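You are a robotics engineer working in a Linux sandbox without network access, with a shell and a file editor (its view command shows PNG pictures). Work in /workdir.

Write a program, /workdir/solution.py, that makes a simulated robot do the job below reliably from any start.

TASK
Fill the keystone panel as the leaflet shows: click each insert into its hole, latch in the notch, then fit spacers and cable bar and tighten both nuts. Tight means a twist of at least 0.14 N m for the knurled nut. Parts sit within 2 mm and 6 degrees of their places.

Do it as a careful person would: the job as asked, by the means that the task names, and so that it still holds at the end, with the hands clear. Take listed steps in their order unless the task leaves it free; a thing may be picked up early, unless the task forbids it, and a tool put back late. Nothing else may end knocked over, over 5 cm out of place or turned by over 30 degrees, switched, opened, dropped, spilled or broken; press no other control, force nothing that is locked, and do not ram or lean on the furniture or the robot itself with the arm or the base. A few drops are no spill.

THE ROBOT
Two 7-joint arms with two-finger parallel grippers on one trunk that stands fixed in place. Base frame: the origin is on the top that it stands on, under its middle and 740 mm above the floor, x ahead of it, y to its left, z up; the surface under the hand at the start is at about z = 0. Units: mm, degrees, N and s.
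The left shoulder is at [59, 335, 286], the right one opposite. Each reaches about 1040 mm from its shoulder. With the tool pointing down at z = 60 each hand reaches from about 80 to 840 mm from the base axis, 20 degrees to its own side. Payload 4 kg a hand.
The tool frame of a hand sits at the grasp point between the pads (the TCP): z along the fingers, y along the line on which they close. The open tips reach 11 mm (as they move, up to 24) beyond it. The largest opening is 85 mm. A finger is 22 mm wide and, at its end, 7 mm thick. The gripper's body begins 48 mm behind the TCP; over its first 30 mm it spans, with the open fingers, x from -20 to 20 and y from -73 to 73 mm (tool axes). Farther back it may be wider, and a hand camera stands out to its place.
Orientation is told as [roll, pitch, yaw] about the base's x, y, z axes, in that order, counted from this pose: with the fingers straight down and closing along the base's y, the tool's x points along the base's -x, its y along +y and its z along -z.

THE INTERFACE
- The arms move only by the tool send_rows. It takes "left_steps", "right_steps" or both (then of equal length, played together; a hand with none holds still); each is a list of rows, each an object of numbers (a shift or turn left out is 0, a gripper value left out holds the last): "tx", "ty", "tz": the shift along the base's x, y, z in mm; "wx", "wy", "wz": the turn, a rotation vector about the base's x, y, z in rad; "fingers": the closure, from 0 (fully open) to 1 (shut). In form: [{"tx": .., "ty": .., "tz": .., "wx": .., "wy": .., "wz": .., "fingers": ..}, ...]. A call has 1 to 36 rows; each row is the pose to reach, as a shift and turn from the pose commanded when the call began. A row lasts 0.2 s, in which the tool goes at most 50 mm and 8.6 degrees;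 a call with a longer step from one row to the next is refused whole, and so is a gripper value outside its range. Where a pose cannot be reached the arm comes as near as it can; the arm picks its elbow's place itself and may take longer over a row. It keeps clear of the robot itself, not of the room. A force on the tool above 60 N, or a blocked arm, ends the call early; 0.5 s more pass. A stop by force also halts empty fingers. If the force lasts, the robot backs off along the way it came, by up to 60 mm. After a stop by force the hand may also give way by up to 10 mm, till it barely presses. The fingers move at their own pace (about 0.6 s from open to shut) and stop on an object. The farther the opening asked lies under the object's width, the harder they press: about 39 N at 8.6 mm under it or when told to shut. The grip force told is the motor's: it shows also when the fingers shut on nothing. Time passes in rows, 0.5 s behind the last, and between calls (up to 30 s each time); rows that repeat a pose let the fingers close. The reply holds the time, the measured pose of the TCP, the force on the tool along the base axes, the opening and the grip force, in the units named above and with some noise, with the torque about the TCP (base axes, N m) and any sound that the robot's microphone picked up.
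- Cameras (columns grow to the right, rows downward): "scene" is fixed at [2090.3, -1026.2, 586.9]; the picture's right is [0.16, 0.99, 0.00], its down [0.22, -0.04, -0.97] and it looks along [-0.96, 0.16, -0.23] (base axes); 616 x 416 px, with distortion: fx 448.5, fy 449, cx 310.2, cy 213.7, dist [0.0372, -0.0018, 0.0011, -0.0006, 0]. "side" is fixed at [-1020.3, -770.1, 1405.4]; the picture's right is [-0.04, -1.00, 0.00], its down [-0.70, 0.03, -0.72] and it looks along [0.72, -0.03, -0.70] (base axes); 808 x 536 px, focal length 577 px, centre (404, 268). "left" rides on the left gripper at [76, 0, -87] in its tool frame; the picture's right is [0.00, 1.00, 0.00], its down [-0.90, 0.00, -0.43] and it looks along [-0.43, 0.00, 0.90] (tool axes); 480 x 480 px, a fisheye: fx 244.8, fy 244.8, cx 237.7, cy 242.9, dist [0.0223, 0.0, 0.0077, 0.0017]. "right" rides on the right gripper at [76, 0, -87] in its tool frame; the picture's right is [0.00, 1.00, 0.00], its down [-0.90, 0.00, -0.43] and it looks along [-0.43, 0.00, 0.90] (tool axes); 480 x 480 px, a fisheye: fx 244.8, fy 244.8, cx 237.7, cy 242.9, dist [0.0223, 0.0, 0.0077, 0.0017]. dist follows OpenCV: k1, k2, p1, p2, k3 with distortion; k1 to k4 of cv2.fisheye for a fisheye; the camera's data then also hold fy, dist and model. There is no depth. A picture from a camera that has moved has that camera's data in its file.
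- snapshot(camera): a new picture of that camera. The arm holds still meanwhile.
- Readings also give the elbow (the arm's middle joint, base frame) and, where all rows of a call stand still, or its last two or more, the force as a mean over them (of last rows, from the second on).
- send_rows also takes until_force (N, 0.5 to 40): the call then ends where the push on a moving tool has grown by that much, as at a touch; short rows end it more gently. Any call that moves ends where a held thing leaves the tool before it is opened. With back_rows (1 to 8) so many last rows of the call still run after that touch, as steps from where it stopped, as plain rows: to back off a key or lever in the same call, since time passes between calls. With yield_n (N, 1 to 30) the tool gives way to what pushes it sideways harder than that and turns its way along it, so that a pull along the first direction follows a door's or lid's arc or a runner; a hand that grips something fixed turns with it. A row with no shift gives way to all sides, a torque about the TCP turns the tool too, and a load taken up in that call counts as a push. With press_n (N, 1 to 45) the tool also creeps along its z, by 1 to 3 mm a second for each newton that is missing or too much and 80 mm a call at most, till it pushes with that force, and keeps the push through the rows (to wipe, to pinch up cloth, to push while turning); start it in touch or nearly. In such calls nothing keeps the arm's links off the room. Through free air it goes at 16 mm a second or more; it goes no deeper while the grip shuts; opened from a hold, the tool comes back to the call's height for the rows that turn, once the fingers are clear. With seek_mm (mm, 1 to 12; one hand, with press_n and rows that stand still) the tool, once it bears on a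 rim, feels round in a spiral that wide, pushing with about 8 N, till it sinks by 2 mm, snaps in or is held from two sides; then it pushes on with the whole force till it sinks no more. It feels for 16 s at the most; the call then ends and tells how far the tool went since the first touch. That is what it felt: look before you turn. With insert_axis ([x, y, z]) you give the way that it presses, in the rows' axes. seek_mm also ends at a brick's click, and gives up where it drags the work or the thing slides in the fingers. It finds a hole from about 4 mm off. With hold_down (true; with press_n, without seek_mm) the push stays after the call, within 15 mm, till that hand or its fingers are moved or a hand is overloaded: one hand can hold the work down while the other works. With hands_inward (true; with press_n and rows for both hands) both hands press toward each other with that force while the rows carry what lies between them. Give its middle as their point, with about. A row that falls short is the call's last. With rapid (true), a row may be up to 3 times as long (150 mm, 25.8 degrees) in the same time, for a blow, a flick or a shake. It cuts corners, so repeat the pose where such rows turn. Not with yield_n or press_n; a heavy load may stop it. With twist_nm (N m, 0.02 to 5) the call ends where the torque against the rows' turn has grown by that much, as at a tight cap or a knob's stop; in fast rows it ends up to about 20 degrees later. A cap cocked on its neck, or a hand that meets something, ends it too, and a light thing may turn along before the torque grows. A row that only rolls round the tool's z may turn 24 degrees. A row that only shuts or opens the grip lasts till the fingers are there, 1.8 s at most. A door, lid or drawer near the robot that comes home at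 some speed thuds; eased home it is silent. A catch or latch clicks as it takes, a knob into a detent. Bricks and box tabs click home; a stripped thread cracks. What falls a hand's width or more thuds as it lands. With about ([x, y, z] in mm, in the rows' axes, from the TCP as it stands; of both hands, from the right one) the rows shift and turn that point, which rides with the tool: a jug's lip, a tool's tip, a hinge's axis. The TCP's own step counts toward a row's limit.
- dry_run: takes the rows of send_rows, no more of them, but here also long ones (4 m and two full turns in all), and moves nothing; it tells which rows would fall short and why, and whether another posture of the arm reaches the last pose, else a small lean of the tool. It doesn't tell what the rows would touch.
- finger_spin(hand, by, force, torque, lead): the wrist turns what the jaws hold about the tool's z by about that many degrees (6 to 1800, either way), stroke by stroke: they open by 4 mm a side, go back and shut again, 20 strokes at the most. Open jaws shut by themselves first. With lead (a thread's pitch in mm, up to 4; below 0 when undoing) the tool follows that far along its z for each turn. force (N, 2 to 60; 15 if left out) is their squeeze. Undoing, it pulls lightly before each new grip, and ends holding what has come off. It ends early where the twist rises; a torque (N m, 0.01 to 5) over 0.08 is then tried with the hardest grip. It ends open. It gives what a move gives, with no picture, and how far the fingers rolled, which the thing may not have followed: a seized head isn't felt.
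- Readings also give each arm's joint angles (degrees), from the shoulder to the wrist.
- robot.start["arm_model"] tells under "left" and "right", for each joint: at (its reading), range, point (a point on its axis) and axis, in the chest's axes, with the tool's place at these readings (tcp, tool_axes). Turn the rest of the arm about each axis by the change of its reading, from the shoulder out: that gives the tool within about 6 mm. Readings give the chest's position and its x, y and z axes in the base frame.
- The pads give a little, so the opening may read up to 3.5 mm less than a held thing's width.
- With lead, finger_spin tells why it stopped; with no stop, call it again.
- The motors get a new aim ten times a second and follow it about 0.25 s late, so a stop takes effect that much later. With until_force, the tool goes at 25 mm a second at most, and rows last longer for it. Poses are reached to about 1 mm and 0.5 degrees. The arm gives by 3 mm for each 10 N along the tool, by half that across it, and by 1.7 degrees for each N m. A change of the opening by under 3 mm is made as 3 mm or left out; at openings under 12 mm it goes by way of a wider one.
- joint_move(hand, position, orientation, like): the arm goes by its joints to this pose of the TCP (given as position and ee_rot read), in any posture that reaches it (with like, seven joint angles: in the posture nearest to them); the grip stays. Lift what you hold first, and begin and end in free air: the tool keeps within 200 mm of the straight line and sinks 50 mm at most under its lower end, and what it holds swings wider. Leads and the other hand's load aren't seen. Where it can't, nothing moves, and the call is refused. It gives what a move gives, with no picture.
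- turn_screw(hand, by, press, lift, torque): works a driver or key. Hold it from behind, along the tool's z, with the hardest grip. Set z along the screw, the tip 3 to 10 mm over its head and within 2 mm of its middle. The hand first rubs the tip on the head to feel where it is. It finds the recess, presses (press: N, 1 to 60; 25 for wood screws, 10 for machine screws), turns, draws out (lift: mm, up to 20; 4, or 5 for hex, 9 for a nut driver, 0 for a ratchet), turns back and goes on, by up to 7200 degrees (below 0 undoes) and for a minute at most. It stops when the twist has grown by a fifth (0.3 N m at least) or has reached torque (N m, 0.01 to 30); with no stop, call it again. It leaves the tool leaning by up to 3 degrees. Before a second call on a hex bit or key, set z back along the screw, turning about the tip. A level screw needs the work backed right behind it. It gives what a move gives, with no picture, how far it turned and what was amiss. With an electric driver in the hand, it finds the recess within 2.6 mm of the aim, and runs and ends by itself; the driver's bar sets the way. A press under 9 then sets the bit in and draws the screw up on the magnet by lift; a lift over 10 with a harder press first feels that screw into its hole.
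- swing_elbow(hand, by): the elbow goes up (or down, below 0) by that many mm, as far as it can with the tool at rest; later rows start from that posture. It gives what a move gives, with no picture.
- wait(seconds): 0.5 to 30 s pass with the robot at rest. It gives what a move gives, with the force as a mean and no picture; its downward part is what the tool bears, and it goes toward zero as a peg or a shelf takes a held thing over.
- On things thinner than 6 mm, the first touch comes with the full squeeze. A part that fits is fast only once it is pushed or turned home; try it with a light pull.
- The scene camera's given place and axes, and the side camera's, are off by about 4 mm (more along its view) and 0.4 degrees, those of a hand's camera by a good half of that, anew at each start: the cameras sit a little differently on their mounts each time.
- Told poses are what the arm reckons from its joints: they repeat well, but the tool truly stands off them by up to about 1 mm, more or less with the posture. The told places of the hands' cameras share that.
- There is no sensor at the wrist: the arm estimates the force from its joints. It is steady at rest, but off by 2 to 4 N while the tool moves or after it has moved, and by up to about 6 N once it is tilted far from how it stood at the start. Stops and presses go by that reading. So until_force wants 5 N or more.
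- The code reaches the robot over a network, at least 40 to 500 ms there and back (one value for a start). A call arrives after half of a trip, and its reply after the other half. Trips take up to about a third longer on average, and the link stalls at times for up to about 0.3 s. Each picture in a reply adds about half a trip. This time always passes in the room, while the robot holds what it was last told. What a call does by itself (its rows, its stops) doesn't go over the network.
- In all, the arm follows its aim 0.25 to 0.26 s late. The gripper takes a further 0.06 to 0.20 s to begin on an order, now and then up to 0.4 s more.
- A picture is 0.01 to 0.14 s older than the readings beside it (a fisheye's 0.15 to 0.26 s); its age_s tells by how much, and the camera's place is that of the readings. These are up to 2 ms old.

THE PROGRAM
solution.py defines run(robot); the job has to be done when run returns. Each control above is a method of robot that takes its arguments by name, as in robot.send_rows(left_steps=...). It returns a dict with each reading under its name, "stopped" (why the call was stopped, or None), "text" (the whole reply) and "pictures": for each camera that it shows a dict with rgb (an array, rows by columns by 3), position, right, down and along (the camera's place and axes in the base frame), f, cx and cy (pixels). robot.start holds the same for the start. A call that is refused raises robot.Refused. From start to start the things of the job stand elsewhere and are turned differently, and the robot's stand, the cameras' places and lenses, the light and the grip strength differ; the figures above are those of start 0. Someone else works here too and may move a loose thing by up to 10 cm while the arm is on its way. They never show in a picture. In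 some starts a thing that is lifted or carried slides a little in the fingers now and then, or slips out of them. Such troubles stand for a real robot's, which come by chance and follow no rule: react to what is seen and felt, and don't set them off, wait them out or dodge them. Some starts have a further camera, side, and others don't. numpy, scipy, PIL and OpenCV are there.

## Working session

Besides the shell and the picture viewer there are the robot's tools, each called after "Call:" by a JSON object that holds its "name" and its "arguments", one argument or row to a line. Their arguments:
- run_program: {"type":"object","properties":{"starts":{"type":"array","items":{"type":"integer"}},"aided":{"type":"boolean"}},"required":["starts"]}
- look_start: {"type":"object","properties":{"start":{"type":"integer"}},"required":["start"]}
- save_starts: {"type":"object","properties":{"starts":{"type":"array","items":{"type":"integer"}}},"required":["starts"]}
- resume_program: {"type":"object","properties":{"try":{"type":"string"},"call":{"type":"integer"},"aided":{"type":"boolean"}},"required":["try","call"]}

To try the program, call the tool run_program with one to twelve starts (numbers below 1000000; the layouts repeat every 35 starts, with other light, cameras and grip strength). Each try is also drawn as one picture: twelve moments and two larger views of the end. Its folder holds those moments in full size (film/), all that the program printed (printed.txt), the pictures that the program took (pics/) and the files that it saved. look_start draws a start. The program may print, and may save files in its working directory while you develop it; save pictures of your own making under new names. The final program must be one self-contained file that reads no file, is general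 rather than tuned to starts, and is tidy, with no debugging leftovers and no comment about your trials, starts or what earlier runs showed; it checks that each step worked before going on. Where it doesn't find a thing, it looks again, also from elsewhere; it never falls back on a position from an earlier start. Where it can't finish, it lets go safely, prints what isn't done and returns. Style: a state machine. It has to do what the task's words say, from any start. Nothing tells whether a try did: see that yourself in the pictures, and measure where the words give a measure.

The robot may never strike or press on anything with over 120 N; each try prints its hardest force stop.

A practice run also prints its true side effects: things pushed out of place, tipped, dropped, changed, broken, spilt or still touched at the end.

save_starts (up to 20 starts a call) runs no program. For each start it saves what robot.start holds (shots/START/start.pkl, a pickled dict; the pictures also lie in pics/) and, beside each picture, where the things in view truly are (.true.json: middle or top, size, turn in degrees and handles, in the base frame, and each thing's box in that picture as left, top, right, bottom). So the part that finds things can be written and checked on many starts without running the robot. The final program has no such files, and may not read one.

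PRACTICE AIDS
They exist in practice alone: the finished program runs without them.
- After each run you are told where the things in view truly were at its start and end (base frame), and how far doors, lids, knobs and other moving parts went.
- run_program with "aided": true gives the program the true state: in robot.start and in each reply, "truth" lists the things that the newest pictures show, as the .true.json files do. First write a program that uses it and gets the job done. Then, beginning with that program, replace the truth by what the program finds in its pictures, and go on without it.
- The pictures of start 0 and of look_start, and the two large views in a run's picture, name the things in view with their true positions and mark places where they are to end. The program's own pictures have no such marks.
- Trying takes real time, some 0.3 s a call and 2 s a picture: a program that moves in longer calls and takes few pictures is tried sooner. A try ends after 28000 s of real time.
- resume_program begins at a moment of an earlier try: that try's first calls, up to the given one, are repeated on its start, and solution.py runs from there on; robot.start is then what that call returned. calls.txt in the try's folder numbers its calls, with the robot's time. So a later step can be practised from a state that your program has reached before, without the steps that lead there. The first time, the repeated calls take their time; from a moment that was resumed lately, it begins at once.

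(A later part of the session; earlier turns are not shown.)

```bash
cd /workdir && cat src/40_arm.py src/50_plan.py
```

```text
# ---------------------------------------------------------------- the arms

FINGERS_DOWN = np.diag([-1.0, 1.0, -1.0])
UPPER_ARM, FOREARM, HAND_LENGTH = 421.0, 314.0, 309.0
GIVE = 0.3      # mm that the arm yields for each N along the tool
SHOULDERS = {"right": np.array([59.0, -335.0, 286.0]), "left": np.array([59.0, 335.0, 286.0])}
HAND_BODY = [Box((-38, 38), (-38, 38), (-260, -90)), Box((-48, 48), (-48, 48), (-355, -260)),
             Box((-60, -35), (-25, 25), (-125, -80)), Box((62, 101), (-17, 17), (-122, -84)),
             Box((30, 86), (-47, 47), (-168, -140))]
HAND_BODY_SKIN = np.vstack([box.skin(max(13, box.half.min() * 0.7)) for box in HAND_BODY])


class Trouble(Exception):
    """A step did not go as planned."""


def tool_axes(stances):
    yaw, tilt = np.radians(stances[..., 3]), np.radians(stances[..., 4])
    ahead = np.stack([-np.cos(yaw), -np.sin(yaw), 0 * yaw], -1)
    across = np.stack([-np.sin(yaw), np.cos(yaw), 0 * yaw], -1)
    cos, sin = np.cos(tilt)[..., None], np.sin(tilt)[..., None]
    return np.stack([cos * ahead + sin * UP, across, sin * ahead - cos * UP], -1)


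def tool_pose(stance):
    return Pose(tool_axes(stance), stance[:3])


def stance_of(tool):
    return np.r_[tool.p, heading(tool.R[:, 1]) - 90, np.degrees(np.arctan2(tool.R[2, 0], -tool.R[2, 2]))]


def stances_with(point, places, yaws, tilts):
    """The stances that bring a point of the tool frame to the places."""
    yaws, tilts, _ = np.broadcast_arrays(yaws, tilts, np.asarray(places)[..., 0])
    stances = np.stack([0 * yaws] * 3 + [yaws, tilts], -1).astype(float)
    stances[..., :3] = places - tool_axes(stances) @ point
    return stances


def raised(stance, by):
    return stance + np.multiply.outer(by, [0, 0, 1, 0, 0])


def wrist_of(side, stances):
    """The wrist's place, counted from the shoulder."""
    return stances[..., :3] - HAND_LENGTH * tool_axes(stances)[..., 2] - SHOULDERS[side]


def winding(side, stances):
    """How far the hand is turned from having its camera on the side away from the shoulder."""
    return wrap(stances[..., 3] - heading(wrist_of(side, stances)) - 180)


class Posture:
    """How an arm stands at some stances with its elbow up."""

    def __init__(self, side, stances):
        self.wrist, axes = wrist_of(side, stances), tool_axes(stances)
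        self.length = np.linalg.norm(self.wrist, axis=-1)
        outward = unit(self.wrist * [1, 1, 0])
        slope = np.arcsin(self.wrist[..., 2] / self.length) + np.arccos(
            np.clip((UPPER_ARM ** 2 + self.length ** 2 - FOREARM ** 2) / (2 * UPPER_ARM * self.length), -1, 1))
        self.lean = 90 - np.degrees(slope)
        self.forearm = unit(self.wrist - UPPER_ARM * (np.cos(slope)[..., None] * outward + np.sin(slope)[..., None] * UP))
        self.bend, hinge = angle_between(self.forearm, axes[..., 2]), np.cross(self.forearm, axes[..., 2])
        self.forearm_roll = angle_between(hinge, np.cross(UP, outward))
        self.hand_roll = np.maximum(angle_between(hinge, -axes[..., 1]), np.abs(winding(side, stances)))

    def passable(self):
        return np.all((self.length > 258) & (self.length < 722) & (self.lean > 2) & (self.bend > 10) & (self.bend < 115))


def strain(side, stances):
    """How awkward the stances are: 0 when easy, infinite when out of reach."""
    arm, total = Posture(side, stances), 0.0
    for value, easy, limit in ((arm.length, 640, 718), (arm.length, 340, 266), (arm.lean, 16, 5), (arm.bend, 90, 112),
                               (arm.bend, 40, 16), (arm.forearm_roll, 60, 120), (arm.hand_roll, 120, 165)):
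        share = np.maximum((value - easy) / (limit - easy), 0)
        total = total + np.where(share > 1, np.inf, 2 * share ** 2)
    return total


class Hand:
    """Points on a hand with a given opening and load, each with the margin that it needs."""

    def __init__(self, side, gap, load=()):
        fingers = zip(finger_boxes(gap, tip_length(gap - 16)), np.repeat([4, 6, 9, 14], 2), np.repeat([0, 0.5, 3, 6], 2))
        knuckles = np.interp(gap, (0, OPEN_GAP), (63, 75))
        groups = [(HAND_BODY_SKIN, 8.0), (Box((-20, 20), (-knuckles, knuckles), (-100, -48)).skin(14), 6.0)] \
            + [(box.skin(6), 0.0) for box in load] \
            + [(box.skin(spacing), margin) for box, spacing, margin in fingers]
        self.side, self.points = side, np.vstack([points for points, _ in groups])
        self.margins = np.concatenate([np.full(len(points), margin) for points, margin in groups])

    def clearance(self, room, stances, thinning=1):
        """How far the hand and the forearm stay from the room at each stance, beyond their margins."""
        stances = np.atleast_2d(stances)
        points = self.points[::thinning] @ tool_axes(stances).transpose(0, 2, 1) + stances[:, None, :3]
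        arm = Posture(self.side, stances)
        forearm = SHOULDERS[self.side] + arm.wrist - np.multiply.outer([60, 130, 200], arm.forearm)
        return np.minimum((room.distance(points) - self.margins[::thinning]).min(1),
                          room.distance(forearm, 90).min(0) - 60)


def subdivided(stances, shift, angle):
    """The way through the stances in steps of at most that shift and angle, without its start."""
    steps = []
    for a, b in zip(stances, stances[1:]):
        size = max(np.linalg.norm((b - a)[:3]) / shift, np.linalg.norm((b - a)[3:]) / angle)
        if size > 1e-6:
            steps.extend(np.linspace(a, b, int(np.ceil(size)) + 1)[1:])
    return np.array(steps or [stances[-1]])


def unwound(stances):
    """The same stances, with no jump of a whole turn from one to the next."""
    stances = np.vstack(stances)
    stances[:, 3] = np.unwrap(stances[:, 3], period=360)
    return stances


def courses(side, start, goal):
    """Yields courses between two stances: the straight one, then arcs round the shoulder."""
    share = np.linspace(0, 1, 11)
    straight, hump = start + share[:, None] * (goal - start), np.minimum(1.6 * np.sin(np.pi * share), 1)
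    yield straight
    ends = wrist_of(side, straight[[0, -1]])
    bearing = np.radians(np.interp(share, (0, 1), heading(ends)))
    radius = np.interp(share, (0, 1), np.hypot(ends[:, 0], ends[:, 1]))
    for middle_radius, middle_tilt in itertools.product((radius, 290, 380, 480), (straight[:, 4], 0)):
        arc = straight.copy()
        arc[:, 4] += hump * (middle_tilt - arc[:, 4])
        arc[:, :2] += (radius + hump * (middle_radius - radius))[:, None] * np.c_[np.cos(bearing), np.sin(bearing)] \
            - wrist_of(side, arc)[:, :2]
        yield arc


def ways(hand, room, start, goal, wound=None):
    """Yields clear ways between two stances, the lowest first. The wrist never winds past its stop."""
    side, goal = hand.side, goal.copy()
    goal[3] = start[3] + winding(side, goal) - (winding(side, start) if wound is None else wound) \
        + heading(wrist_of(side, goal)) - heading(wrist_of(side, start))
    needed = min(8.0, hand.clearance(room, [start, goal]).min() - 0.5)
    from_awkward = not Posture(side, start).passable()
    for height, course in itertools.product((0, 85, 105, 125, 150, 190, 250, 330), courses(side, start, goal)):
        course = raised(course, np.maximum(height - course[:, 2], 0))
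        way = subdivided([start, *course, goal], 12, 5)
        if Posture(side, way[from_awkward * len(way) // 2:]).passable() and hand.clearance(room, course, 5).min() > 8 \
                and hand.clearance(room, subdivided(course, 12, 5)).min() > 8 and hand.clearance(room, way).min() > needed:
            yield way


class Arm:
    """One arm with its gripper and camera."""

    def __init__(self, robot, side):
        self.robot, self.side, self.reply = robot, side, robot.start
        self.mount, self.calibrated, self.load, self.sounds = CAMERA_MOUNT, False, [], ""
        self.camera_offset = told_camera(robot.start["pictures"][side]).p - self.tool(CAMERA_MOUNT.p)

    def reading(self, name):
        return np.asarray(self.reply[f"{self.side}_{name}"], float)

    @property
    def tool(self):
        return Pose(turn(*self.reading("ee_rot")) @ FINGERS_DOWN, self.reading("position"))

    @property
    def stance(self):
        return stance_of(self.tool)

    @property
    def gap(self):
        return float(self.reading("finger_gap"))

    @property
    def push(self):
        return float(self.reading("ft_force")[2])

    @property
    def hand(self):
        return Hand(self.side, self.gap, self.load)

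    @property
    def wound(self):
        """The present winding; the joints tell on which side of half a turn it lies."""
        joints = self.reading("joint angles")
        rolled = (joints[4] + joints[6]) * (1 if self.side == "right" else -1)
        return rolled + wrap(winding(self.side, self.stance) - rolled)

    def look(self):
        picture = self.robot.snapshot(camera=self.side)["pictures"][self.side]
        tool = told_camera(picture) @ CAMERA_MOUNT.inverse
        return View(picture, Pose(tool.R, tool.p - self.camera_offset), self.mount, self.gap)

    def rows(self, stances):
        tool = self.tool
        turns = Rotation.from_matrix(tool_axes(stances) @ tool.R.T).as_rotvec()
        for last, this in zip(turns, turns[1:]):
            axis = unit(this)
            this += axis * 2 * np.pi * np.round((last - this) @ axis / (2 * np.pi))
        return [dict(zip(("tx", "ty", "tz", "wx", "wy", "wz"), map(float, row)))
                for row in np.hstack([stances[:, :3] - tool.p, turns])]

    def note(self, reply):
        """Keeps a reply and tells why its call was stopped, if it was."""
        self.reply = reply
        self.sounds += str(reply.get("heard") or "")
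        return reply["stopped"]

    def send(self, rows, **options):
        return self.note(self.robot.send_rows(**{f"{self.side}_steps": rows}, **options))

    def set_gap(self, gap):
        self.send([{"fingers": float(np.clip(1 - gap / OPEN_GAP, 0, 1))}])

    def reaches(self, way):
        """Asks the robot whether the arm can follow the way from where it is."""
        way = subdivided(unwound([self.stance, way]), 120, 20)
        way = way[np.unique(np.linspace(len(way) - 1, 0, 36).round().astype(int))]
        try:
            text = self.robot.dry_run(**{f"{self.side}_steps": self.rows(way)})["text"]
        except self.robot.Refused as refusal:  # dev
            log('dry run refused', refusal)  # dev
            return False  # dev
        except self.robot.Refused:
            return False
        if "short" in text: log('dry', self.side, way[-1].round(), self.reading("joint angles"), text[:260])  # dev
        return "short" not in text

    def way_to(self, goal, room, onward=(), gap=None):
        """A clear way to the stance that the arm can follow, along with what comes after it, or None."""
        hand = Hand(self.side, gap or self.gap, self.load)
        options = itertools.islice(ways(hand, room, self.stance, goal, self.wound), 2)
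        return next((way for way in options if self.reaches(np.vstack([way, *onward]))), None)

    def follow(self, way, room):
        """Goes along a way through free air, the slower the nearer things are, and comes to rest at its end."""
        points = unwound([self.stance, way])
        steps = np.diff(points, axis=0)
        pace = np.clip(self.hand.clearance(room, way, 3) / 20, 0.35, 0.7 if self.load else 1.0)
        effort = np.r_[0, np.cumsum(np.maximum(np.linalg.norm(steps[:, :3], axis=1) / 40,
                                               np.linalg.norm(steps[:, 3:], axis=1) / 7.5) / pace + 1e-9)]
        marks = np.r_[np.linspace(0, effort[-1], int(np.ceil(effort[-1])) + 1)[1:], effort[-1]]
        stances = np.column_stack([np.interp(marks, effort, column) for column in points.T])
        for part in np.array_split(stances, int(np.ceil(len(stances) / 22))):
            if self.send(self.rows(part)):
                raise Trouble(f"the {self.side} arm was stopped: {self.reply['stopped']}")
        if np.linalg.norm(self.tool.p - way[-1][:3]) > 5 or self.tool.angle_to(tool_pose(way[-1])) > 3:
            raise Trouble(f"the {self.side} arm fell short of its aim")

    def go(self, goal, room):
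        way = self.way_to(goal, room)
        if way is None:
            raise Trouble(f"the {self.side} arm has no clear way")
        self.follow(way, room)

    def slide(self, goal, step=8.0, **options):
        """Goes straight to a stance nearby and tells why it was stopped, if it was."""
        line = unwound([self.stance, goal])
        step = max(step, np.linalg.norm((line[1] - line[0])[:3]) / 35)
        return self.send(self.rows(subdivided(line, step, 4)), **options)

    def lower(self, goal, force=9.0):
        """Goes down to a stance unless it meets something, and tells how far above it the tool stays."""
        for height, step in ((4, 5), (0, 1.5)):
            if self.stance[2] > goal[2] + height + 1 and self.slide(raised(goal, height), step, until_force=force):
                break
        return self.stance[2] - goal[2]

    def lift(self, by):
        if self.slide(raised(self.stance, by)):
            raise Trouble(f"the {self.side} arm was stopped as it rose: {self.reply['stopped']}")

    def ease(self, idle_push):
        """Takes back the tool's push."""
        for _ in range(3):
            if self.push - idle_push > 5:
                self.send([{"tz": GIVE * (self.push - idle_push - 2)}])

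    def park(self, room):
        """Swings the arm out to its own side."""
        bearing = 45 if self.side == "left" else -70
        place = SHOULDERS[self.side] + turn(z=bearing) @ [450, 0, 25]
        self.go(np.r_[place, bearing + 180 + np.clip(self.wound, -110, 110), 0], room)

    def look_at(self, target, room, screens, distance, slant=0.0, unlike=(), wound=None):
        """Takes a picture of the target, or gives None.

        It is taken from about that distance and that angle to the vertical, from another side than the
        views that it is to be unlike, and with about that winding.
        """
        yaw, tilt, up, aside, far = grid(np.arange(0, 360, 15), (-25, -12, 0, 15, 30, 45), (-2, -16, -30),
                                         (-28, -14, 0, 14, 28), distance * np.array([0.85, 1, 1.2, 1.5, 2])).T
        sights = unit(np.column_stack([np.tan(np.radians(aside)), np.tan(np.radians(up)), np.ones(len(up))]))
        stances = stances_with(self.mount.p, target, yaw, tilt)
        backward = -np.einsum("nij,nj->ni", tool_axes(stances), sights @ self.mount.R.T)
        stances[:, :3] += backward * far[:, None]
        turning = np.abs(winding(self.side, stances) - (self.wound if wound is None else wound))
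        cost = strain(self.side, stances) + ((angle_between(backward, UP) - slant) / 11) ** 2 \
            + 5 * np.abs(np.log(far / distance)) + (np.hypot(up, aside) / 50) ** 2 \
            + turning / (70 if wound is None else 20) + np.abs(tilt - self.stance[4]) / 70
        for view in unlike:
            cost += (np.maximum(50 - angle_between(backward, view.camera.p - target), 0) / 16) ** 2
        cost[screens.hide(target, target + backward * far[:, None])] = np.inf
        order, hand, failures = np.argsort(cost)[:np.isfinite(cost).sum()], self.hand, 0
        for batch in np.array_split(order, len(order) // 40 + 1) if len(order) else ():
            for stance in stances[batch][hand.clearance(room, stances[batch], 7) > 14]:
                way = self.way_to(stance, room)
                if way is not None:
                    self.follow(way, room)
                    return self.look()
                failures += 1
                if failures > 12:
                    return None
        return None


# ---------------------------------------------------------------- planning how to take a part and where to put it

FITTED, UPRIGHT, LYING, UPSIDE_DOWN = range(4)      # how many more moves a part needs
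TILTS = (-45, -40, -35, -25, -15, -8, 0, 8, 15, 25, 35, 40, 45, 50, 55, 58)
PAD_HALF_WIDTH, GROUND_MARGIN = 11.0, 1.5
TIP_POINT = np.array([0, 0, TIP])


@dataclass
class Move:
    """Taking a part up at one stance and letting it go at another."""
    side: str
    pick: np.ndarray
    held: Pose          # the part in the tool frame
    width: float
    opening: float
    outcome: int
    cost: float
    swing: float = 0.0  # how far the tilt changes on the way
    place: np.ndarray = None
    above_pick: np.ndarray = None
    above_place: np.ndarray = None
    way: np.ndarray = None


def closings(kind, pose):
    """Yields the yaws at which jaws can close on a part, each with the attitude that they force on it."""
    if kind.is_round:
        level = np.cross(UP, pose.R[:, 2]) if abs(pose.R[2, 2]) < 0.98 else np.array([1.0, 0, 0])
    else:
        level = min(pose.R.T[:2], key=lambda axis: abs(axis[2]))
    for yaw in heading(level) + np.arange(0, 360, 15):
        across = turn(z=yaw)[:, 1]
        own = across @ pose.R
        faces = unit([own * [1, 1, 0], own * UP] if kind.is_round else np.diag(own))
        face = pose.R @ max(faces, key=lambda face: face @ own)
        aligning = unit(np.cross(face, across)) * np.radians(angle_between(face, across))
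        yield yaw, Rotation.from_rotvec(aligning).as_matrix() @ pose.R


def swings(kind, yaw, attitude):
    """Yields the changes of tilt after which a held part can be set down, each with how it then rests."""
    ahead, across, _ = -turn(z=yaw).T
    endwise = abs(attitude[:, 2] @ across) > 0.5
    if endwise and kind.is_round:
        yield 0.0, LYING
        return
    axis = attitude[:, 0 if endwise else 2]
    outcomes = [LYING] * 4 if endwise else [UPRIGHT, LYING, UPRIGHT if kind is SPACER_KIND else UPSIDE_DOWN, LYING]
    for quarter, outcome in enumerate(outcomes):
        swing = wrap(np.degrees(np.arctan2(axis @ ahead, axis[2])) - 90 * quarter)
        yield swing, outcome
        if kind is NUT_KIND and outcome == LYING and abs(swing) > 60:
            yield swing - 10 * np.sign(swing), outcome


def width_of(kind, held):
    """How wide a held part is between the pads."""
    across = np.abs(held.R[1])
    return np.hypot(*across[:2]) * kind.size[0] + across[2] * kind.size[2] if kind.is_round else across @ kind.size


class Planner:
    """Finds the moves that bring one part nearer to its seat."""

    def __init__(self, kind, seat, panel, boxes, side):
        self.kind, self.seat, self.panel = kind, seat, panel
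        self.arm_costs = {"right": 0.0, "left": 8.0} if side == "right" else {"right": 2.0, "left": 1.5}
        self.room, self.hands, self.openings = Room(boxes), {}, {}
        spots = panel(grid(np.arange(-260, 261, 20), (56, 78, 100), [BOARD_TOP]))
        free = Room([box for box in boxes if box.corners()[:, 2].max() > BOARD_TOP + 1]).distance(spots, 45)
        self.spots = spots[free > 25]
        onward = np.min([self.easiest(arm, self.spots + 30 * UP) + self.easiest(arm, seat.p + 40 * UP)
                         for arm in SHOULDERS], axis=0)
        self.spot_costs = ((45 - free[free > 25]) / 14) ** 2 + np.minimum(onward, 8) / 2 \
            + np.linalg.norm(self.spots - seat.p, axis=1) / 120

    def fitting_tilts(self):
        return (0,) if self.kind is NUT_KIND else (0, -7, 7, -13, 13)

    def easiest(self, side, places):
        """The least strain with which an arm holds a part upright over the places."""
        yaws = heading(places - SHOULDERS[side]) + 180
        return np.min([strain(side, stances_with(np.zeros(3), places, yaws, tilt)) for tilt in self.fitting_tilts()], 0)

    def opening_at(self, side, stance, width, least=0.0):
        """The widest opening with which the hand can come down to the stance and close there, or None."""
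        key = (side, *stance.round(1), round(width), round(least))
        if key not in self.openings:
            clear = (gap for gap in max(width, least) + np.array([12, 7]) if self.is_clear(side, stance, gap))
            self.openings[key] = next(clear, None) if self.is_clear(side, stance, width) else None
        return self.openings[key]

    def is_clear(self, side, stance, gap):
        key = side, round(gap)
        hand = self.hands[key] = self.hands.get(key) or Hand(*key)
        return np.all(hand.clearance(self.room, raised(stance, np.array([0, 3, 15, 35]))) > [0.5, 1.5, 1.5, 1.5])

    def moves(self, pose):
        """Yields the moves for a part with that pose, the best first."""
        for move in self.candidates(pose):
            tool, top = tool_pose(move.pick), self.kind.box(pose).corners()[:, 2].max()
            move.above_pick = raised(move.pick, max(top - tool(TIP_POINT)[2], 5) + 18)
            move.above_place = raised(move.place, 30 + (self.kind.mouth - self.seat.p[2]) * (move.outcome == FITTED))
            hand = Hand(move.side, move.width, [self.kind.box(move.held)])
            move.way = next(ways(hand, self.room, move.above_pick, move.above_place), None)
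            if move.way is not None:
                yield move
            else: log('no way', move.side, move.outcome, level=2)  # dev

    def candidates(self, pose):
        yield from itertools.islice(self.fitting_moves(pose), 6)
        if self.kind is not BAR_KIND:
            grips = [grip for outcome in (UPRIGHT, LYING, UPSIDE_DOWN)
                     for grip in itertools.islice(self.grips(pose, outcome), 6)]
            for grip in sorted(grips, key=lambda grip: grip.cost + 5 * grip.outcome):
                yield from self.with_places(grip)[:2]

    def fitting_moves(self, pose):
        """Yields the moves that take an upright part to its seat, the best first."""
        kind, axis = self.kind, pose.R[:, 2]
        if (abs(axis[2]) if kind is SPACER_KIND else axis[2]) < np.cos(np.radians(10)):
            return
        pose = about_middle(kind, turn(z=self.seat.yaw if kind.is_round else pose.yaw), pose(kind.middle))
        turns = np.arange(0, 360, 15) if kind.is_round else (0, 180)
        twists = turns if kind.is_round or kind is BAR_KIND else [0]
        own, twist, tilt = grid(turns, twists, self.fitting_tilts()).T
        tips = np.multiply.outer(np.maximum(kind.tips, ground_height(self.panel, pose.p) + GROUND_MARGIN - pose.p[2])
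                                 + PAD_HALF_WIDTH * np.abs(np.sin(np.radians(tilt))), UP)
        picks = stances_with(TIP_POINT, pose(tips), pose.yaw + own, tilt)
        places = stances_with(TIP_POINT, self.seat(tips), self.seat.yaw + own + twist, tilt)
        costs = np.array([strain(side, picks) + strain(side, places) + self.arm_costs[side]
                          + np.abs(winding(side, picks) - winding(side, places)) / 90 + (tilt / 8) ** 2
                          + np.abs(winding(side, places)) / 180 for side in SHOULDERS])
        for side, k, cost in by_cost(costs):
            opening = self.opening_at(side, picks[k], kind.size[1])
            if opening and self.opening_at(side, places[k], kind.size[1]):
                spun = Pose(turn(z=-twist[k]))
                yield Move(side, picks[k], tool_pose(picks[k]).inverse @ pose @ spun, kind.size[1], opening, FITTED,
                           cost, place=places[k])

    def grips(self, pose, outcome):
        """Yields the ways to take a part so that it can be set down with that outcome, roughly the best first."""
        kind, middle = self.kind, pose(self.kind.middle)
        options = [(attitude, yaw, tilt, swing, pose.angle_to(Pose(attitude)))
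                   for yaw, attitude in closings(kind, pose)
                   for swing, result in swings(kind, yaw, attitude) if result == outcome
                   for tilt in TILTS if TILTS[0] - 1 <= tilt + swing <= TILTS[-1] + 1]
        if not options:
            return
        yaw, tilt, swing, skew = np.array([option[1:] for option in options]).T
        stances = stances_with(TIP_POINT - 5 * UP, middle, yaw, tilt)
        costs = np.array([strain(side, stances) + self.arm_costs[side] + (skew / 9) ** 2
                          + (tilt / 60) ** 2 + ((tilt + swing) / 60) ** 2 for side in SHOULDERS])
        for side, k, cost in itertools.islice(by_cost(costs), 150):
            aligned = about_middle(kind, options[k][0], middle)
            span = 2 * np.abs((pose(kind.shape.points) - middle) @ turn(z=yaw[k])[:, 1]).max()
            width = width_of(kind, tool_pose(stances[k]).inverse @ aligned)
            pick, hold = self.finger_place(aligned, stances[k], swing[k], width, max(span - 3, width))
            if hold > 0.2 and np.isfinite(strain(side, pick)):
                opening = self.opening_at(side, pick, width, span - 3)
                if opening:
                    yield Move(side, pick, tool_pose(pick).inverse @ aligned, width, opening, outcome,
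                               cost + 8 * max(0.55 - hold, 0), swing[k])

    def finger_place(self, pose, stance, swing, width, span):
        """The stance of that yaw and tilt at which the pads cover most of a part, and the share that they cover."""
        kind, axes, middle = self.kind, tool_axes(stance), pose(self.kind.middle)
        core = (pose(kind.core()) - middle) @ axes
        tips = grid(np.arange(-12, 12.1, 1.5), [0], np.arange(-10, 20, 0.75))
        later = tool_axes(stance + [0, 0, 0, 0, swing])
        tips = tips[tips @ later[2] - PAD_HALF_WIDTH * abs(later[2, 0]) + drop(kind, later @ axes.T @ pose.R)
                    > GROUND_MARGIN]
        edges = np.array([(x, side * y, z) for x in np.linspace(-PAD_HALF_WIDTH, PAD_HALF_WIDTH, 4) for side in (-1, 1)
                          for y, z in ((width / 2, 0), (span / 2 + 10.5, 0), (span / 2 + 17, -9))])
        clear = self.room.distance(middle + (tips[:, None] + edges) @ axes.T, 4).min(1)
        hold = np.mean((np.abs(core[:, 0] - tips[:, None, 0]) < PAD_HALF_WIDTH - 1) & (core[:, 2] < tips[:, None, 2]), 1)
        hold *= clear > GROUND_MARGIN
        best = np.argmax(hold * (1 + 0.08 * clear - 0.005 * np.abs(tips[:, 0])))
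        return stances_with(TIP_POINT, middle + axes @ tips[best], *stance[3:]), hold[best]

    def with_places(self, grip):
        """The grip with places on the board from which the part can go on, the best first."""
        side, tilt, moves = grip.side, grip.pick[4] + grip.swing, []
        height = drop(self.kind, tool_axes(np.array([0, 0, 0, 0, tilt])) @ grip.held.R)
        for yaw in self.panel.yaw + np.arange(0, 360, 15):
            places = stances_with(grip.held(self.kind.middle), self.spots + height * UP, yaw, tilt)
            costs = self.spot_costs + strain(side, places) + np.abs(winding(side, places) - winding(side, grip.pick)) / 150
            clear = (k for k in np.argsort(costs)[:8] if np.isfinite(costs[k])
                     and self.opening_at(side, places[k], grip.width) == grip.width + 12)
            for k in itertools.islice(clear, 1):
                pose = tool_pose(places[k]) @ grip.held
                onward = next(self.fitting_moves(pose) if grip.outcome == UPRIGHT else self.grips(pose, grip.outcome - 1),
                              None)
                if onward:
                    moves.append(replace(grip, place=places[k], cost=grip.cost + costs[k] + onward.cost))
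        return sorted(moves, key=lambda move: move.cost)


def by_cost(costs):
    """Yields side, index and cost for the finite costs, which come in one row for each arm."""
    for flat in np.argsort(costs, axis=None)[:np.isfinite(costs).sum()]:
        row, k = divmod(flat, costs.shape[1])
        yield list(SHOULDERS)[row], k, costs[row, k]
```

```bash
cd /workdir && cat src/60_job.py dev/tail.py
```

```text
# ---------------------------------------------------------------- the job

NUT_TORQUE, NUT_LEAD = 0.22, 0.8
MOST_MOVES, MOST_TROUBLES = 10, 25


class State(Enum):
    PREPARE = auto()
    FIND_PANEL = auto()
    SURVEY = auto()
    CHOOSE = auto()
    LOCATE = auto()
    PLAN = auto()
    PICK = auto()
    SET_DOWN = auto()
    ALIGN = auto()
    CLICK = auto()
    SLIP_ON = auto()
    TIGHTEN = auto()
    CHECK = auto()
    RECOVER = auto()
    LEAVE = auto()
    DONE = auto()


@dataclass(eq=False)
class Part:
    kind: Kind
    seat: tuple         # in the panel frame
    step: int           # parts of the same step may be fitted in any order
    pose: Pose = None   # None while it is not known
    fitted: bool = False
    moves: int = 0
    setbacks: int = 0


def leaflet_parts():
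    """What the leaflet puts where."""
    return [Part(kind, (x, 0, 15), 0) for kind, x in zip(INSERT_KINDS, HOLE_XS)] \
        + [Part(SPACER_KIND, (x, 0, PLATE_TOP), 1) for x in STUD_XS] + [Part(BAR_KIND, (0, 0, 56), 2)] \
        + [Part(NUT_KIND, (x, 0, 62), 3) for x in STUD_XS]


class Job:
    """The state machine. Each state is the method of its name, and gives the next state."""

    def __init__(self, robot):
        self.robot, self.parts = robot, leaflet_parts()
        self.arms = {side: Arm(robot, side) for side in SHOULDERS}
        self.arm, self.panel, self.surveyed, self.troubles = self.arms["right"], None, False, 0
        self.part = self.move = self.goal = None
        self.views, self.idle_push = [], 0.0

    def run(self):
        state = State.PREPARE
        while state is not State.DONE:
            trace(self, state)  # dev
            try:
                state = getattr(self, state.name.lower())()
            except (Trouble, self.robot.Refused) as trouble:
                print(f"{state.name}: {trouble}")
                self.troubles += 1
                state = State.DONE if state is State.LEAVE else State.RECOVER
        missing = [part.kind.name for part in self.parts if not part.fitted]
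        print("Not done: " + ", ".join(missing) if missing else "The panel is filled and both nuts are tight.")

    # ------------------------------------------------------------ what is known

    def boxes(self, without=None):
        """Everything that the hand has to keep clear of."""
        if self.panel is None:
            return ROBOT_BOXES + [Box((-2000, 2000), (-2000, 2000), (0, 275))]
        boxes = fixed_boxes(self.panel) + [part.kind.box(part.pose, 0.3 if part.fitted else 2.5)
                                           for part in self.parts if part.pose and part is not without]
        return boxes if self.surveyed else boxes + [Box((-450, 450), (-215, 170), (0, 60), self.panel)]

    def screens(self, without=None):
        """What may hide things in a picture."""
        fixed = [box.placed(self.panel) for box in [BOARD, LEAFLET] + HOLDER + PEGS] + ROBOT_BOXES
        return Room(fixed + [part.kind.box(part.pose) for part in self.parts if part.pose and part is not without])

    def balanced(self, view, without=None):
        others = [part for part in self.parts if part.pose and part is not without]
        return view.balanced(self.panel, [(np.vstack([part.kind.box(part.pose, 1).pieces(45) for part in others]),
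                                           set().union(*(part.kind.shape.palette for part in others)))] if others else ())

    def look_at(self, target, distance, without=None, **wishes):
        """A list with one view of the target, or an empty one."""
        view = self.arm.look_at(target, Room(self.boxes()), self.screens(without), distance, **wishes)
        return [self.balanced(view, without)] if view else []

    def calibrate(self):
        """Finds how the camera sits on the hand, from views of the panel with the hand turned several ways."""
        views, first = [], np.sign(self.arm.wound)
        for wound, x, distance in ((100, 50, 200), (100, -50, 140), (30, -50, 200), (0, 50, 140), (-30, 0, 240),
                                   (-100, -50, 200), (-100, 50, 140)):
            views += self.look_at(self.panel([x, 25, 50]), distance - 25, wound=wound * first, slant=15, unlike=views[-1:])
        screens = self.screens()
        panel = fit(views, FRAME, self.panel, (5, 5, 0.1, 0.02, 0.02, 3), (10, 7, 4, 3, 3, 3), screens,
                    mount_spreads=(3, 3, 3, 0.4, 0.4, 0.4)) if len(views) > 3 else None
        if panel is None or edge_support(views, FRAME, panel, screens)[0] < 0.3:
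            raise Trouble(f"the {self.arm.side} camera does not make out the panel")
        log('calibrated', self.arm.side, len(views), panel.p, round(panel.yaw, 2), views[0].mount.p - CAMERA_MOUNT.p, edge_support(views, FRAME, panel, screens))  # dev
        self.panel, self.arm.mount, self.arm.calibrated = Pose(turn(z=panel.yaw), panel.p * [1, 1, 0]), views[0].mount, True

    def change_to(self, side):
        self.arm.park(Room(self.boxes()))
        self.arm = self.arms[side]
        if not self.arm.calibrated:
            self.calibrate()

    # ------------------------------------------------------------ finding things

    def prepare(self):
        """Raises both hands over all that stands on the table, and swings the left one out of the way."""
        for arm in self.arms.values():
            if arm.stance[2] < 315:
                arm.lift(320 - arm.stance[2])
        self.arms["left"].park(Room(self.boxes()))
        return State.FIND_PANEL

    def find_panel(self):
        for stance in ((440, -200, 320, -90, 0), (520, -330, 320, -130, 0), (400, -60, 320, -90, 0),
                       (440, -560, 320, -180, 0)):
            self.arm.go(np.array(stance, float), Room(self.boxes()))
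            view = self.arm.look()
            panel = spot_panel(view)
            panel = fit([view.balanced(panel)], FRAME, panel, (5, 5, 0.1, 0.1, 0.1, 3), (5, 3, 3))
            if edge_support([view], FRAME, panel)[0] > 0.38:
                self.panel = panel
                return State.SURVEY
        print("The panel was not found.")
        return State.LEAVE

    def survey(self):
        """Looks the board and its surroundings over for all the parts that are still loose."""
        if self.arm.side != "right":
            self.change_to("right")
        if not self.arm.calibrated:
            self.calibrate()
        loose, views = [part for part in self.parts if not part.fitted], []
        self.surveyed = False
        for xs, ys, slant in ((range(-280, 281, 140), (-40, 100), 0), (range(-360, 361, 180), (-130, 60), 20)):
            for part in loose:
                part.pose = None
            stops = [(x, ys[0], BOARD_TOP) for x in xs] + [(x, ys[1], BOARD_TOP) for x in xs[::-1]]
            for stop in self.panel(stops) + 12 * UP:
                views += self.look_at(stop, 220, slant=slant)
            small = [part for part in loose if part.kind is not BAR_KIND]
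            for part in set(loose) - set(small):
                part.pose = find_bar([self.balanced(view) for view in views], self.panel, self.screens())
            poses = find_small_parts([self.balanced(view) for view in views], self.panel, [part.kind for part in small],
                                     self.screens())
            for part, pose in zip(small, poses):
                part.pose = pose
            if all(part.pose for part in loose):
                break
        log('survey', len(views), [(part.kind.name[:3], part.pose and tuple(self.panel.inverse(part.pose(part.kind.middle)).round().astype(int).tolist())) for part in loose])  # dev
        self.surveyed = True
        return State.CHOOSE

    def choose(self):
        """Takes on the next part of the present step; one that has given trouble waits for the others."""
        pending = [part for part in self.parts if not part.fitted]
        pending = [part for part in pending if part.step == pending[0].step and part.pose
                   and part.moves < MOST_MOVES and part.setbacks < 6]
        if not pending:
            return State.LEAVE
        self.part = min(pending, key=lambda part: part.setbacks // 2)
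        return State.LOCATE

    def locate(self):
        """Tells from close views how the part lies."""
        part, kind, screens = self.part, self.part.kind, self.screens(self.part)
        spot, self.views, sighting = part.pose(kind.middle), [], None
        for count in (1, 2, 3, 4, 5):
            target = part.pose(kind.middle + [(-70, 70, 0, -70, 70)[count - 1] * (kind is BAR_KIND), 0, 0])
            self.views += self.look_at(target, 125, part, slant=30, unlike=self.views)
            if len(self.views) >= 3:
                sighting = identify(self.views, kind, spot, self.panel, screens) if kind is not BAR_KIND \
                    else refitted(self.views, kind, part.pose, (4, 4, 2, 1, 1, 2), screens)
                log('sighting', sighting_text(self, sighting))  # dev
                if sighting.fill < 0 or sighting.lead > 45 and sighting.edges > 0.36:
                    break
        if sighting is None or sighting.fill < 0.2 or sighting.edges < 0.25:
            print(f"The {kind.name} is not where it was last seen.")
            part.setbacks += 1
            return State.SURVEY
        part.pose = sighting.pose
        return State.PLAN

    def plan(self):
        """Settles on the best move that the arm can really make, and goes above the part."""
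        part, arm = self.part, self.arm
        planner = Planner(part.kind, self.panel @ Pose(p=part.seat), self.panel, self.boxes(part), arm.side)
        room = Room(self.boxes())
        for move in planner.moves(part.pose):
            if move.side != arm.side:
                log('change to', move.side, move_text(move))  # dev
                part.moves += 1
                self.change_to(move.side)
                return State.LOCATE
            way = arm.way_to(move.above_pick, room, [move.pick, move.above_pick, move.way, move.place], move.opening)
            if way is not None:
                log('move', move_text(move))  # dev
                self.move = move
                part.moves += 1
                arm.set_gap(move.opening)
                arm.follow(way, room)
                return State.PICK
        part.setbacks += 2
        print(f"There is no way to take the {part.kind.name} for now.")
        return State.CHOOSE

    # ------------------------------------------------------------ handling a part

    def pick(self):
        """Looks once more, takes the part and lifts it."""
        arm, part, kind, move = self.arm, self.part, self.part.kind, self.move
        view, screens = self.balanced(arm.look(), part), self.screens(part)
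        if judge([view], kind, part.pose, patches_of([view], kind, part.pose), screens).fill < -0.2:
            print(f"The {kind.name} has moved.")
            return State.LOCATE
        pose = fit_part([view, view] + self.views, kind, part.pose, (1, 1, 0.5, 1, 1, 2), (3, 3), screens)
        move.pick[:3] += pose(kind.middle) - part.pose(kind.middle)
        log('last look', pose(kind.middle) - part.pose(kind.middle), level=2)  # dev
        if arm.lower(move.pick) > 2:
            raise Trouble(f"the fingers met something at the {kind.name}")
        arm.set_gap(0)
        log('grip', arm.gap, move.width, (arm.stance - move.pick)[:3], level=2)  # dev
        if arm.gap < 6 or abs(arm.gap - move.width) > (3.5 if move.outcome == FITTED else 8):
            raise Trouble(f"the fingers did not close on the {kind.name} as planned")
        move.width = arm.gap
        move.held = Pose(p=arm.tool.inverse(move.pick[:3]) * [1, 0, 1]) @ move.held
        if move.outcome == FITTED:
            move.held = self.in_hand(self.balanced(arm.look(), part), (1, 0.7, 0.1, 0.3, 0.7, 0.7))
        part.pose, arm.load = None, [kind.box(move.held)]
        arm.lift(move.above_pick[2] - arm.stance[2])
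        return State.ALIGN if move.outcome == FITTED else State.SET_DOWN

    def in_hand(self, view, spreads):
        """Where the view shows the part in the hand."""
        pose = fit_part([view], self.part.kind, view.tool @ self.move.held, spreads, (5, 3, 3), self.screens(self.part),
                        view.tool.R)
        log('in hand', held_text(self, view, pose), level=2)  # dev
        return view.tool.inverse @ pose

    def holds(self):
        return bool(self.arm.load) and self.arm.gap > 0.5 * self.move.width

    def carry(self, goal):
        self.arm.go(goal, Room(self.boxes()))
        if not self.holds():
            raise Trouble(f"the {self.part.kind.name} slipped out of the fingers")

    def release(self, height):
        """Lets go of the part and rises from it."""
        arm = self.arm
        arm.ease(self.idle_push)
        self.part.pose, arm.load = arm.tool @ self.move.held, []
        arm.set_gap(self.move.opening)
        arm.lift(height)

    def set_down(self):
        """Stands or lays the part on the board, to take it anew from there."""
        self.carry(self.move.above_place)
        self.idle_push = self.arm.push
        left = self.arm.lower(raised(self.move.place, -0.5), 7)
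        log('set down', round(left, 1), self.arm.push - self.idle_push, level=2)  # dev
        self.release(self.move.above_place[2] - self.arm.stance[2] + 10)
        return State.LOCATE

    def aim(self, panel):
        """The stance that puts the part, as it is held, into its seat."""
        move, seat = self.move, panel @ Pose(p=self.part.seat)
        stance = move.place if self.part.kind.is_round else stance_of(seat @ move.held.inverse)
        if abs(wrap(stance[3] - move.place[3])) > 90:
            stance = stance_of(seat @ Pose(turn(z=180)) @ move.held.inverse)
        return stances_with(move.held.p, seat.p, *stance[3:])

    def align(self):
        """Brings the part just above its hole or stud, by a picture that shows both."""
        arm, part, kind, move = self.arm, self.part, self.part.kind, self.move
        depth = kind.mouth - part.seat[2]
        self.carry(move.above_place)
        arm.lower(raised(self.aim(self.panel), depth + 8))
        view = self.balanced(arm.look())
        held = self.in_hand(view, (1.5, 0.3, 1.5, 0.3, 5, 0.5))
        if np.linalg.norm(held.p - move.held.p) > 1.2 or held.angle_to(move.held) > 3:
            raise Trouble(f"the {kind.name} slid in the fingers")
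        screens = Room([other.kind.box(other.pose) for other in self.parts if other.pose] + [kind.box(view.tool @ held)])
        panel = fit([view], FRAME, self.panel, (1.5, 1.5, 0.1, 0.02, 0.02, 0.5), (4, 3, 3), screens, part.seat)
        log('panel', panel(part.seat) - self.panel(part.seat), round(wrap(panel.yaw - self.panel.yaw), 2), edge_support([view], FRAME, panel, screens), level=2)  # dev
        self.goal, self.idle_push = self.aim(panel), arm.push
        for height in (4, 2):
            arm.slide(raised(self.goal, depth + height), 1.5)
        log('aimed', (arm.stance - self.goal - [0, 0, depth, 0, 0]), level=2)  # dev
        return {NUT_KIND: State.TIGHTEN, SPACER_KIND: State.SLIP_ON, BAR_KIND: State.SLIP_ON}.get(kind, State.CLICK)

    def height(self):
        """How far the held part is above its seat."""
        return self.arm.stance[2] - self.goal[2]

    def enter(self):
        """Feeds the part into its hole or onto its stud, feeling round for it where it bears on the rim."""
        arm, depth = self.arm, self.part.kind.mouth - self.part.seat[2]
        arm.slide(raised(self.goal, depth - 6), 1.0, until_force=9)
        log('entered', round(depth - self.height(), 1), round(arm.push - self.idle_push, 1), (arm.stance - self.goal)[:2])  # dev
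        if self.height() > depth - 2:
            arm.send([{}] * 3, press_n=10, seek_mm=3, insert_axis=[0, 0, -1])
            log('sought', round(depth - self.height(), 1), (arm.stance - self.goal)[:2], arm.reply['stopped'])  # dev
            self.goal[:2] = arm.stance[:2]
            if self.height() > depth - 2:
                raise Trouble(f"the {self.part.kind.name} does not go in")

    def click(self):
        """Pushes an insert home."""
        arm = self.arm
        arm.sounds = ""
        self.enter()
        for force in (22, 38):
            if "snap" not in arm.sounds:
                arm.slide(raised(self.goal, -GIVE * force - 2), 1.0, until_force=max(force - arm.push + self.idle_push, 5))
                log('pushed', round(self.height(), 1), round(arm.push - self.idle_push, 1), arm.sounds)  # dev
        if "snap" not in arm.sounds:
            raise Trouble(f"the {self.part.kind.name} does not click in")
        self.release(35)
        return State.CHECK

    def slip_on(self):
        """Lets a spacer or the bar down the studs."""
        self.enter()
        if self.arm.lower(raised(self.goal, -1), 12) > 3.5:
            raise Trouble(f"the {self.part.kind.name} does not go down")
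        log('down', round(self.height(), 1), round(self.arm.push - self.idle_push, 1))  # dev
        self.release(45)
        return State.CHECK

    def tighten(self):
        """Sets a nut on its stud and spins it down until it is tight."""
        arm = self.arm
        arm.slide(raised(self.goal, 3.5), 0.7, until_force=6)
        log('nut on', round(self.height(), 1), round(arm.push - self.idle_push, 1), (arm.stance - self.goal)[:2])  # dev
        arm.ease(self.idle_push)
        self.part.pose, arm.load = self.panel @ Pose(p=self.part.seat), []
        for _ in range(5):
            stop = arm.note(self.robot.finger_spin(hand=arm.side, by=1800, force=15, torque=NUT_TORQUE, lead=NUT_LEAD))
            log('spin', round(self.height(), 1), arm.reply.get('fingers rolled'), arm.gap, stop, arm.sounds)  # dev
            if stop:
                break
        arm.lift(35)
        if "torque" not in str(stop):
            raise Trouble("the nut did not come tight")
        return State.CHECK

    def check(self):
        """Looks whether the part sits in its seat."""
        part, kind = self.part, self.part.kind
        part.pose, views = self.panel @ Pose(p=part.seat), []
        for _ in range(2):
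            views += self.look_at(part.pose(kind.middle * 1.8), 120, part, slant=25, unlike=views)
        sighting = refitted(views, kind, part.pose, (1.5, 1.5, 2, 5, 5, 3), self.screens(part))
        log('check', sighting_text(self, sighting), (sighting.pose.p - part.pose.p).round(1), round(difference(kind, sighting.pose, part.pose), 1))  # dev
        part.fitted = True
        return State.CHOOSE

    # ------------------------------------------------------------ when something went wrong, and at the end

    def recover(self):
        """Puts a held part back where it came from, or backs away with an empty hand."""
        arm, part = self.arm, self.part
        if self.troubles > MOST_TROUBLES or self.panel is None:
            return State.LEAVE
        if self.holds():
            arm.lift(max(100 - arm.tool(TIP_POINT)[2], 0) if self.move.outcome == FITTED else 10)
            self.move.place, self.move.above_place = self.move.pick, self.move.above_pick
            return State.SET_DOWN
        arm.load = []
        if arm.gap < OPEN_GAP - 15:
            arm.set_gap(arm.gap + 8)
        arm.lift(max(85 - arm.stance[2], 10))
        if part is None or part.fitted or part.pose is None:
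            return State.SURVEY
        part.setbacks += 1
        return State.CHOOSE

    def leave(self):
        """Lets go safely and takes the hand away from the work."""
        arm = self.arm
        if self.holds():
            self.idle_push = arm.push
            arm.lower(raised(arm.stance, -arm.tool(TIP_POINT)[2]), 7)
            self.release(40)
        if arm.stance[2] < 160:
            arm.lift(170 - arm.stance[2])
        return State.DONE


def run(robot):
    Job(robot).run()


import time as _time
LEVEL = 1
_LOG = open('log.txt', 'w')
np.set_printoptions(precision=2, suppress=True, linewidth=220)
_JOB = [None]
def log(*a, level=1):
    print('   ', *a, file=_LOG, flush=True)
_print = print
def print(*a, **k):
    if 'file' not in k: _print('!!', *a, file=_LOG, flush=True)
    _print(*a, **k)
class Counted:
    def __init__(self, robot):
        self.robot, self.calls, self.pics, self.truth, self.clock = robot, 0, 0, {}, 0
    def __getattr__(self, name):
        f = getattr(self.robot, name)
        if name in ('start', 'Refused'): return f
        def g(**k):
            self.calls += 1
            r = f(**k)
            self.clock = r.get('clock', self.clock)
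            if name == 'snapshot':
                self.pics += 1
                t = r.get('truth'); self.truth = (t['things'] if isinstance(t, dict) else t) or []
            return r
        return g
def trace(job, state):
    r = job.robot
    print(f"{state.name} {job.part.kind.name if job.part else ''} call {r.calls} pic {r.pics} t {r.clock} cpu {_time.process_time():.0f} {job.arm.side} J{job.arm.reading('joint angles').round().astype(int)}", file=_LOG, flush=True)
def true_one(job, p):
    ts = [t for t in job.robot.truth or [] if job.part.kind.name.split()[-1] in t['name']]
    if not ts: return ''
    t = min(ts, key=lambda t: np.linalg.norm(t['centre'] - p))
    return f" err {(p - t['centre']).round(1)} true tilt {t['tilt']} yaw {t['yaw']}"
def sighting_text(job, s):
    m = s.pose(job.part.kind.middle)
    return f"{job.panel.inverse(m).round(1)} tilt {angle_between(s.pose.R[:, 2], UP):.0f} yaw {s.pose.yaw:.0f} e {s.edges:.2f} f {s.fill:.2f} lead {s.lead:.0f}" + true_one(job, m)
def move_text(m):
    return f"{m.side} out {m.outcome} pick {m.pick.round()} place {m.place.round()} w {m.width:.0f} o {m.opening:.0f} c {m.cost:.1f}"
def held_text(job, view, pose):
    h, old = view.tool.inverse @ pose, job.move.held
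    return f"d {h.p - old.p} rot {np.degrees(Rotation.from_matrix(h.R @ old.R.T).as_rotvec())} e {np.array(edge_support([view], job.part.kind.shape, pose, job.screens(job.part)))}" + true_one(job, pose(job.part.kind.middle))
def run(robot):
    job = Job(Counted(robot))
    job.run()
    _print(f'calls {job.robot.calls} pics {job.robot.pics} t {job.robot.clock} cpu {_time.process_time():.0f}')
```

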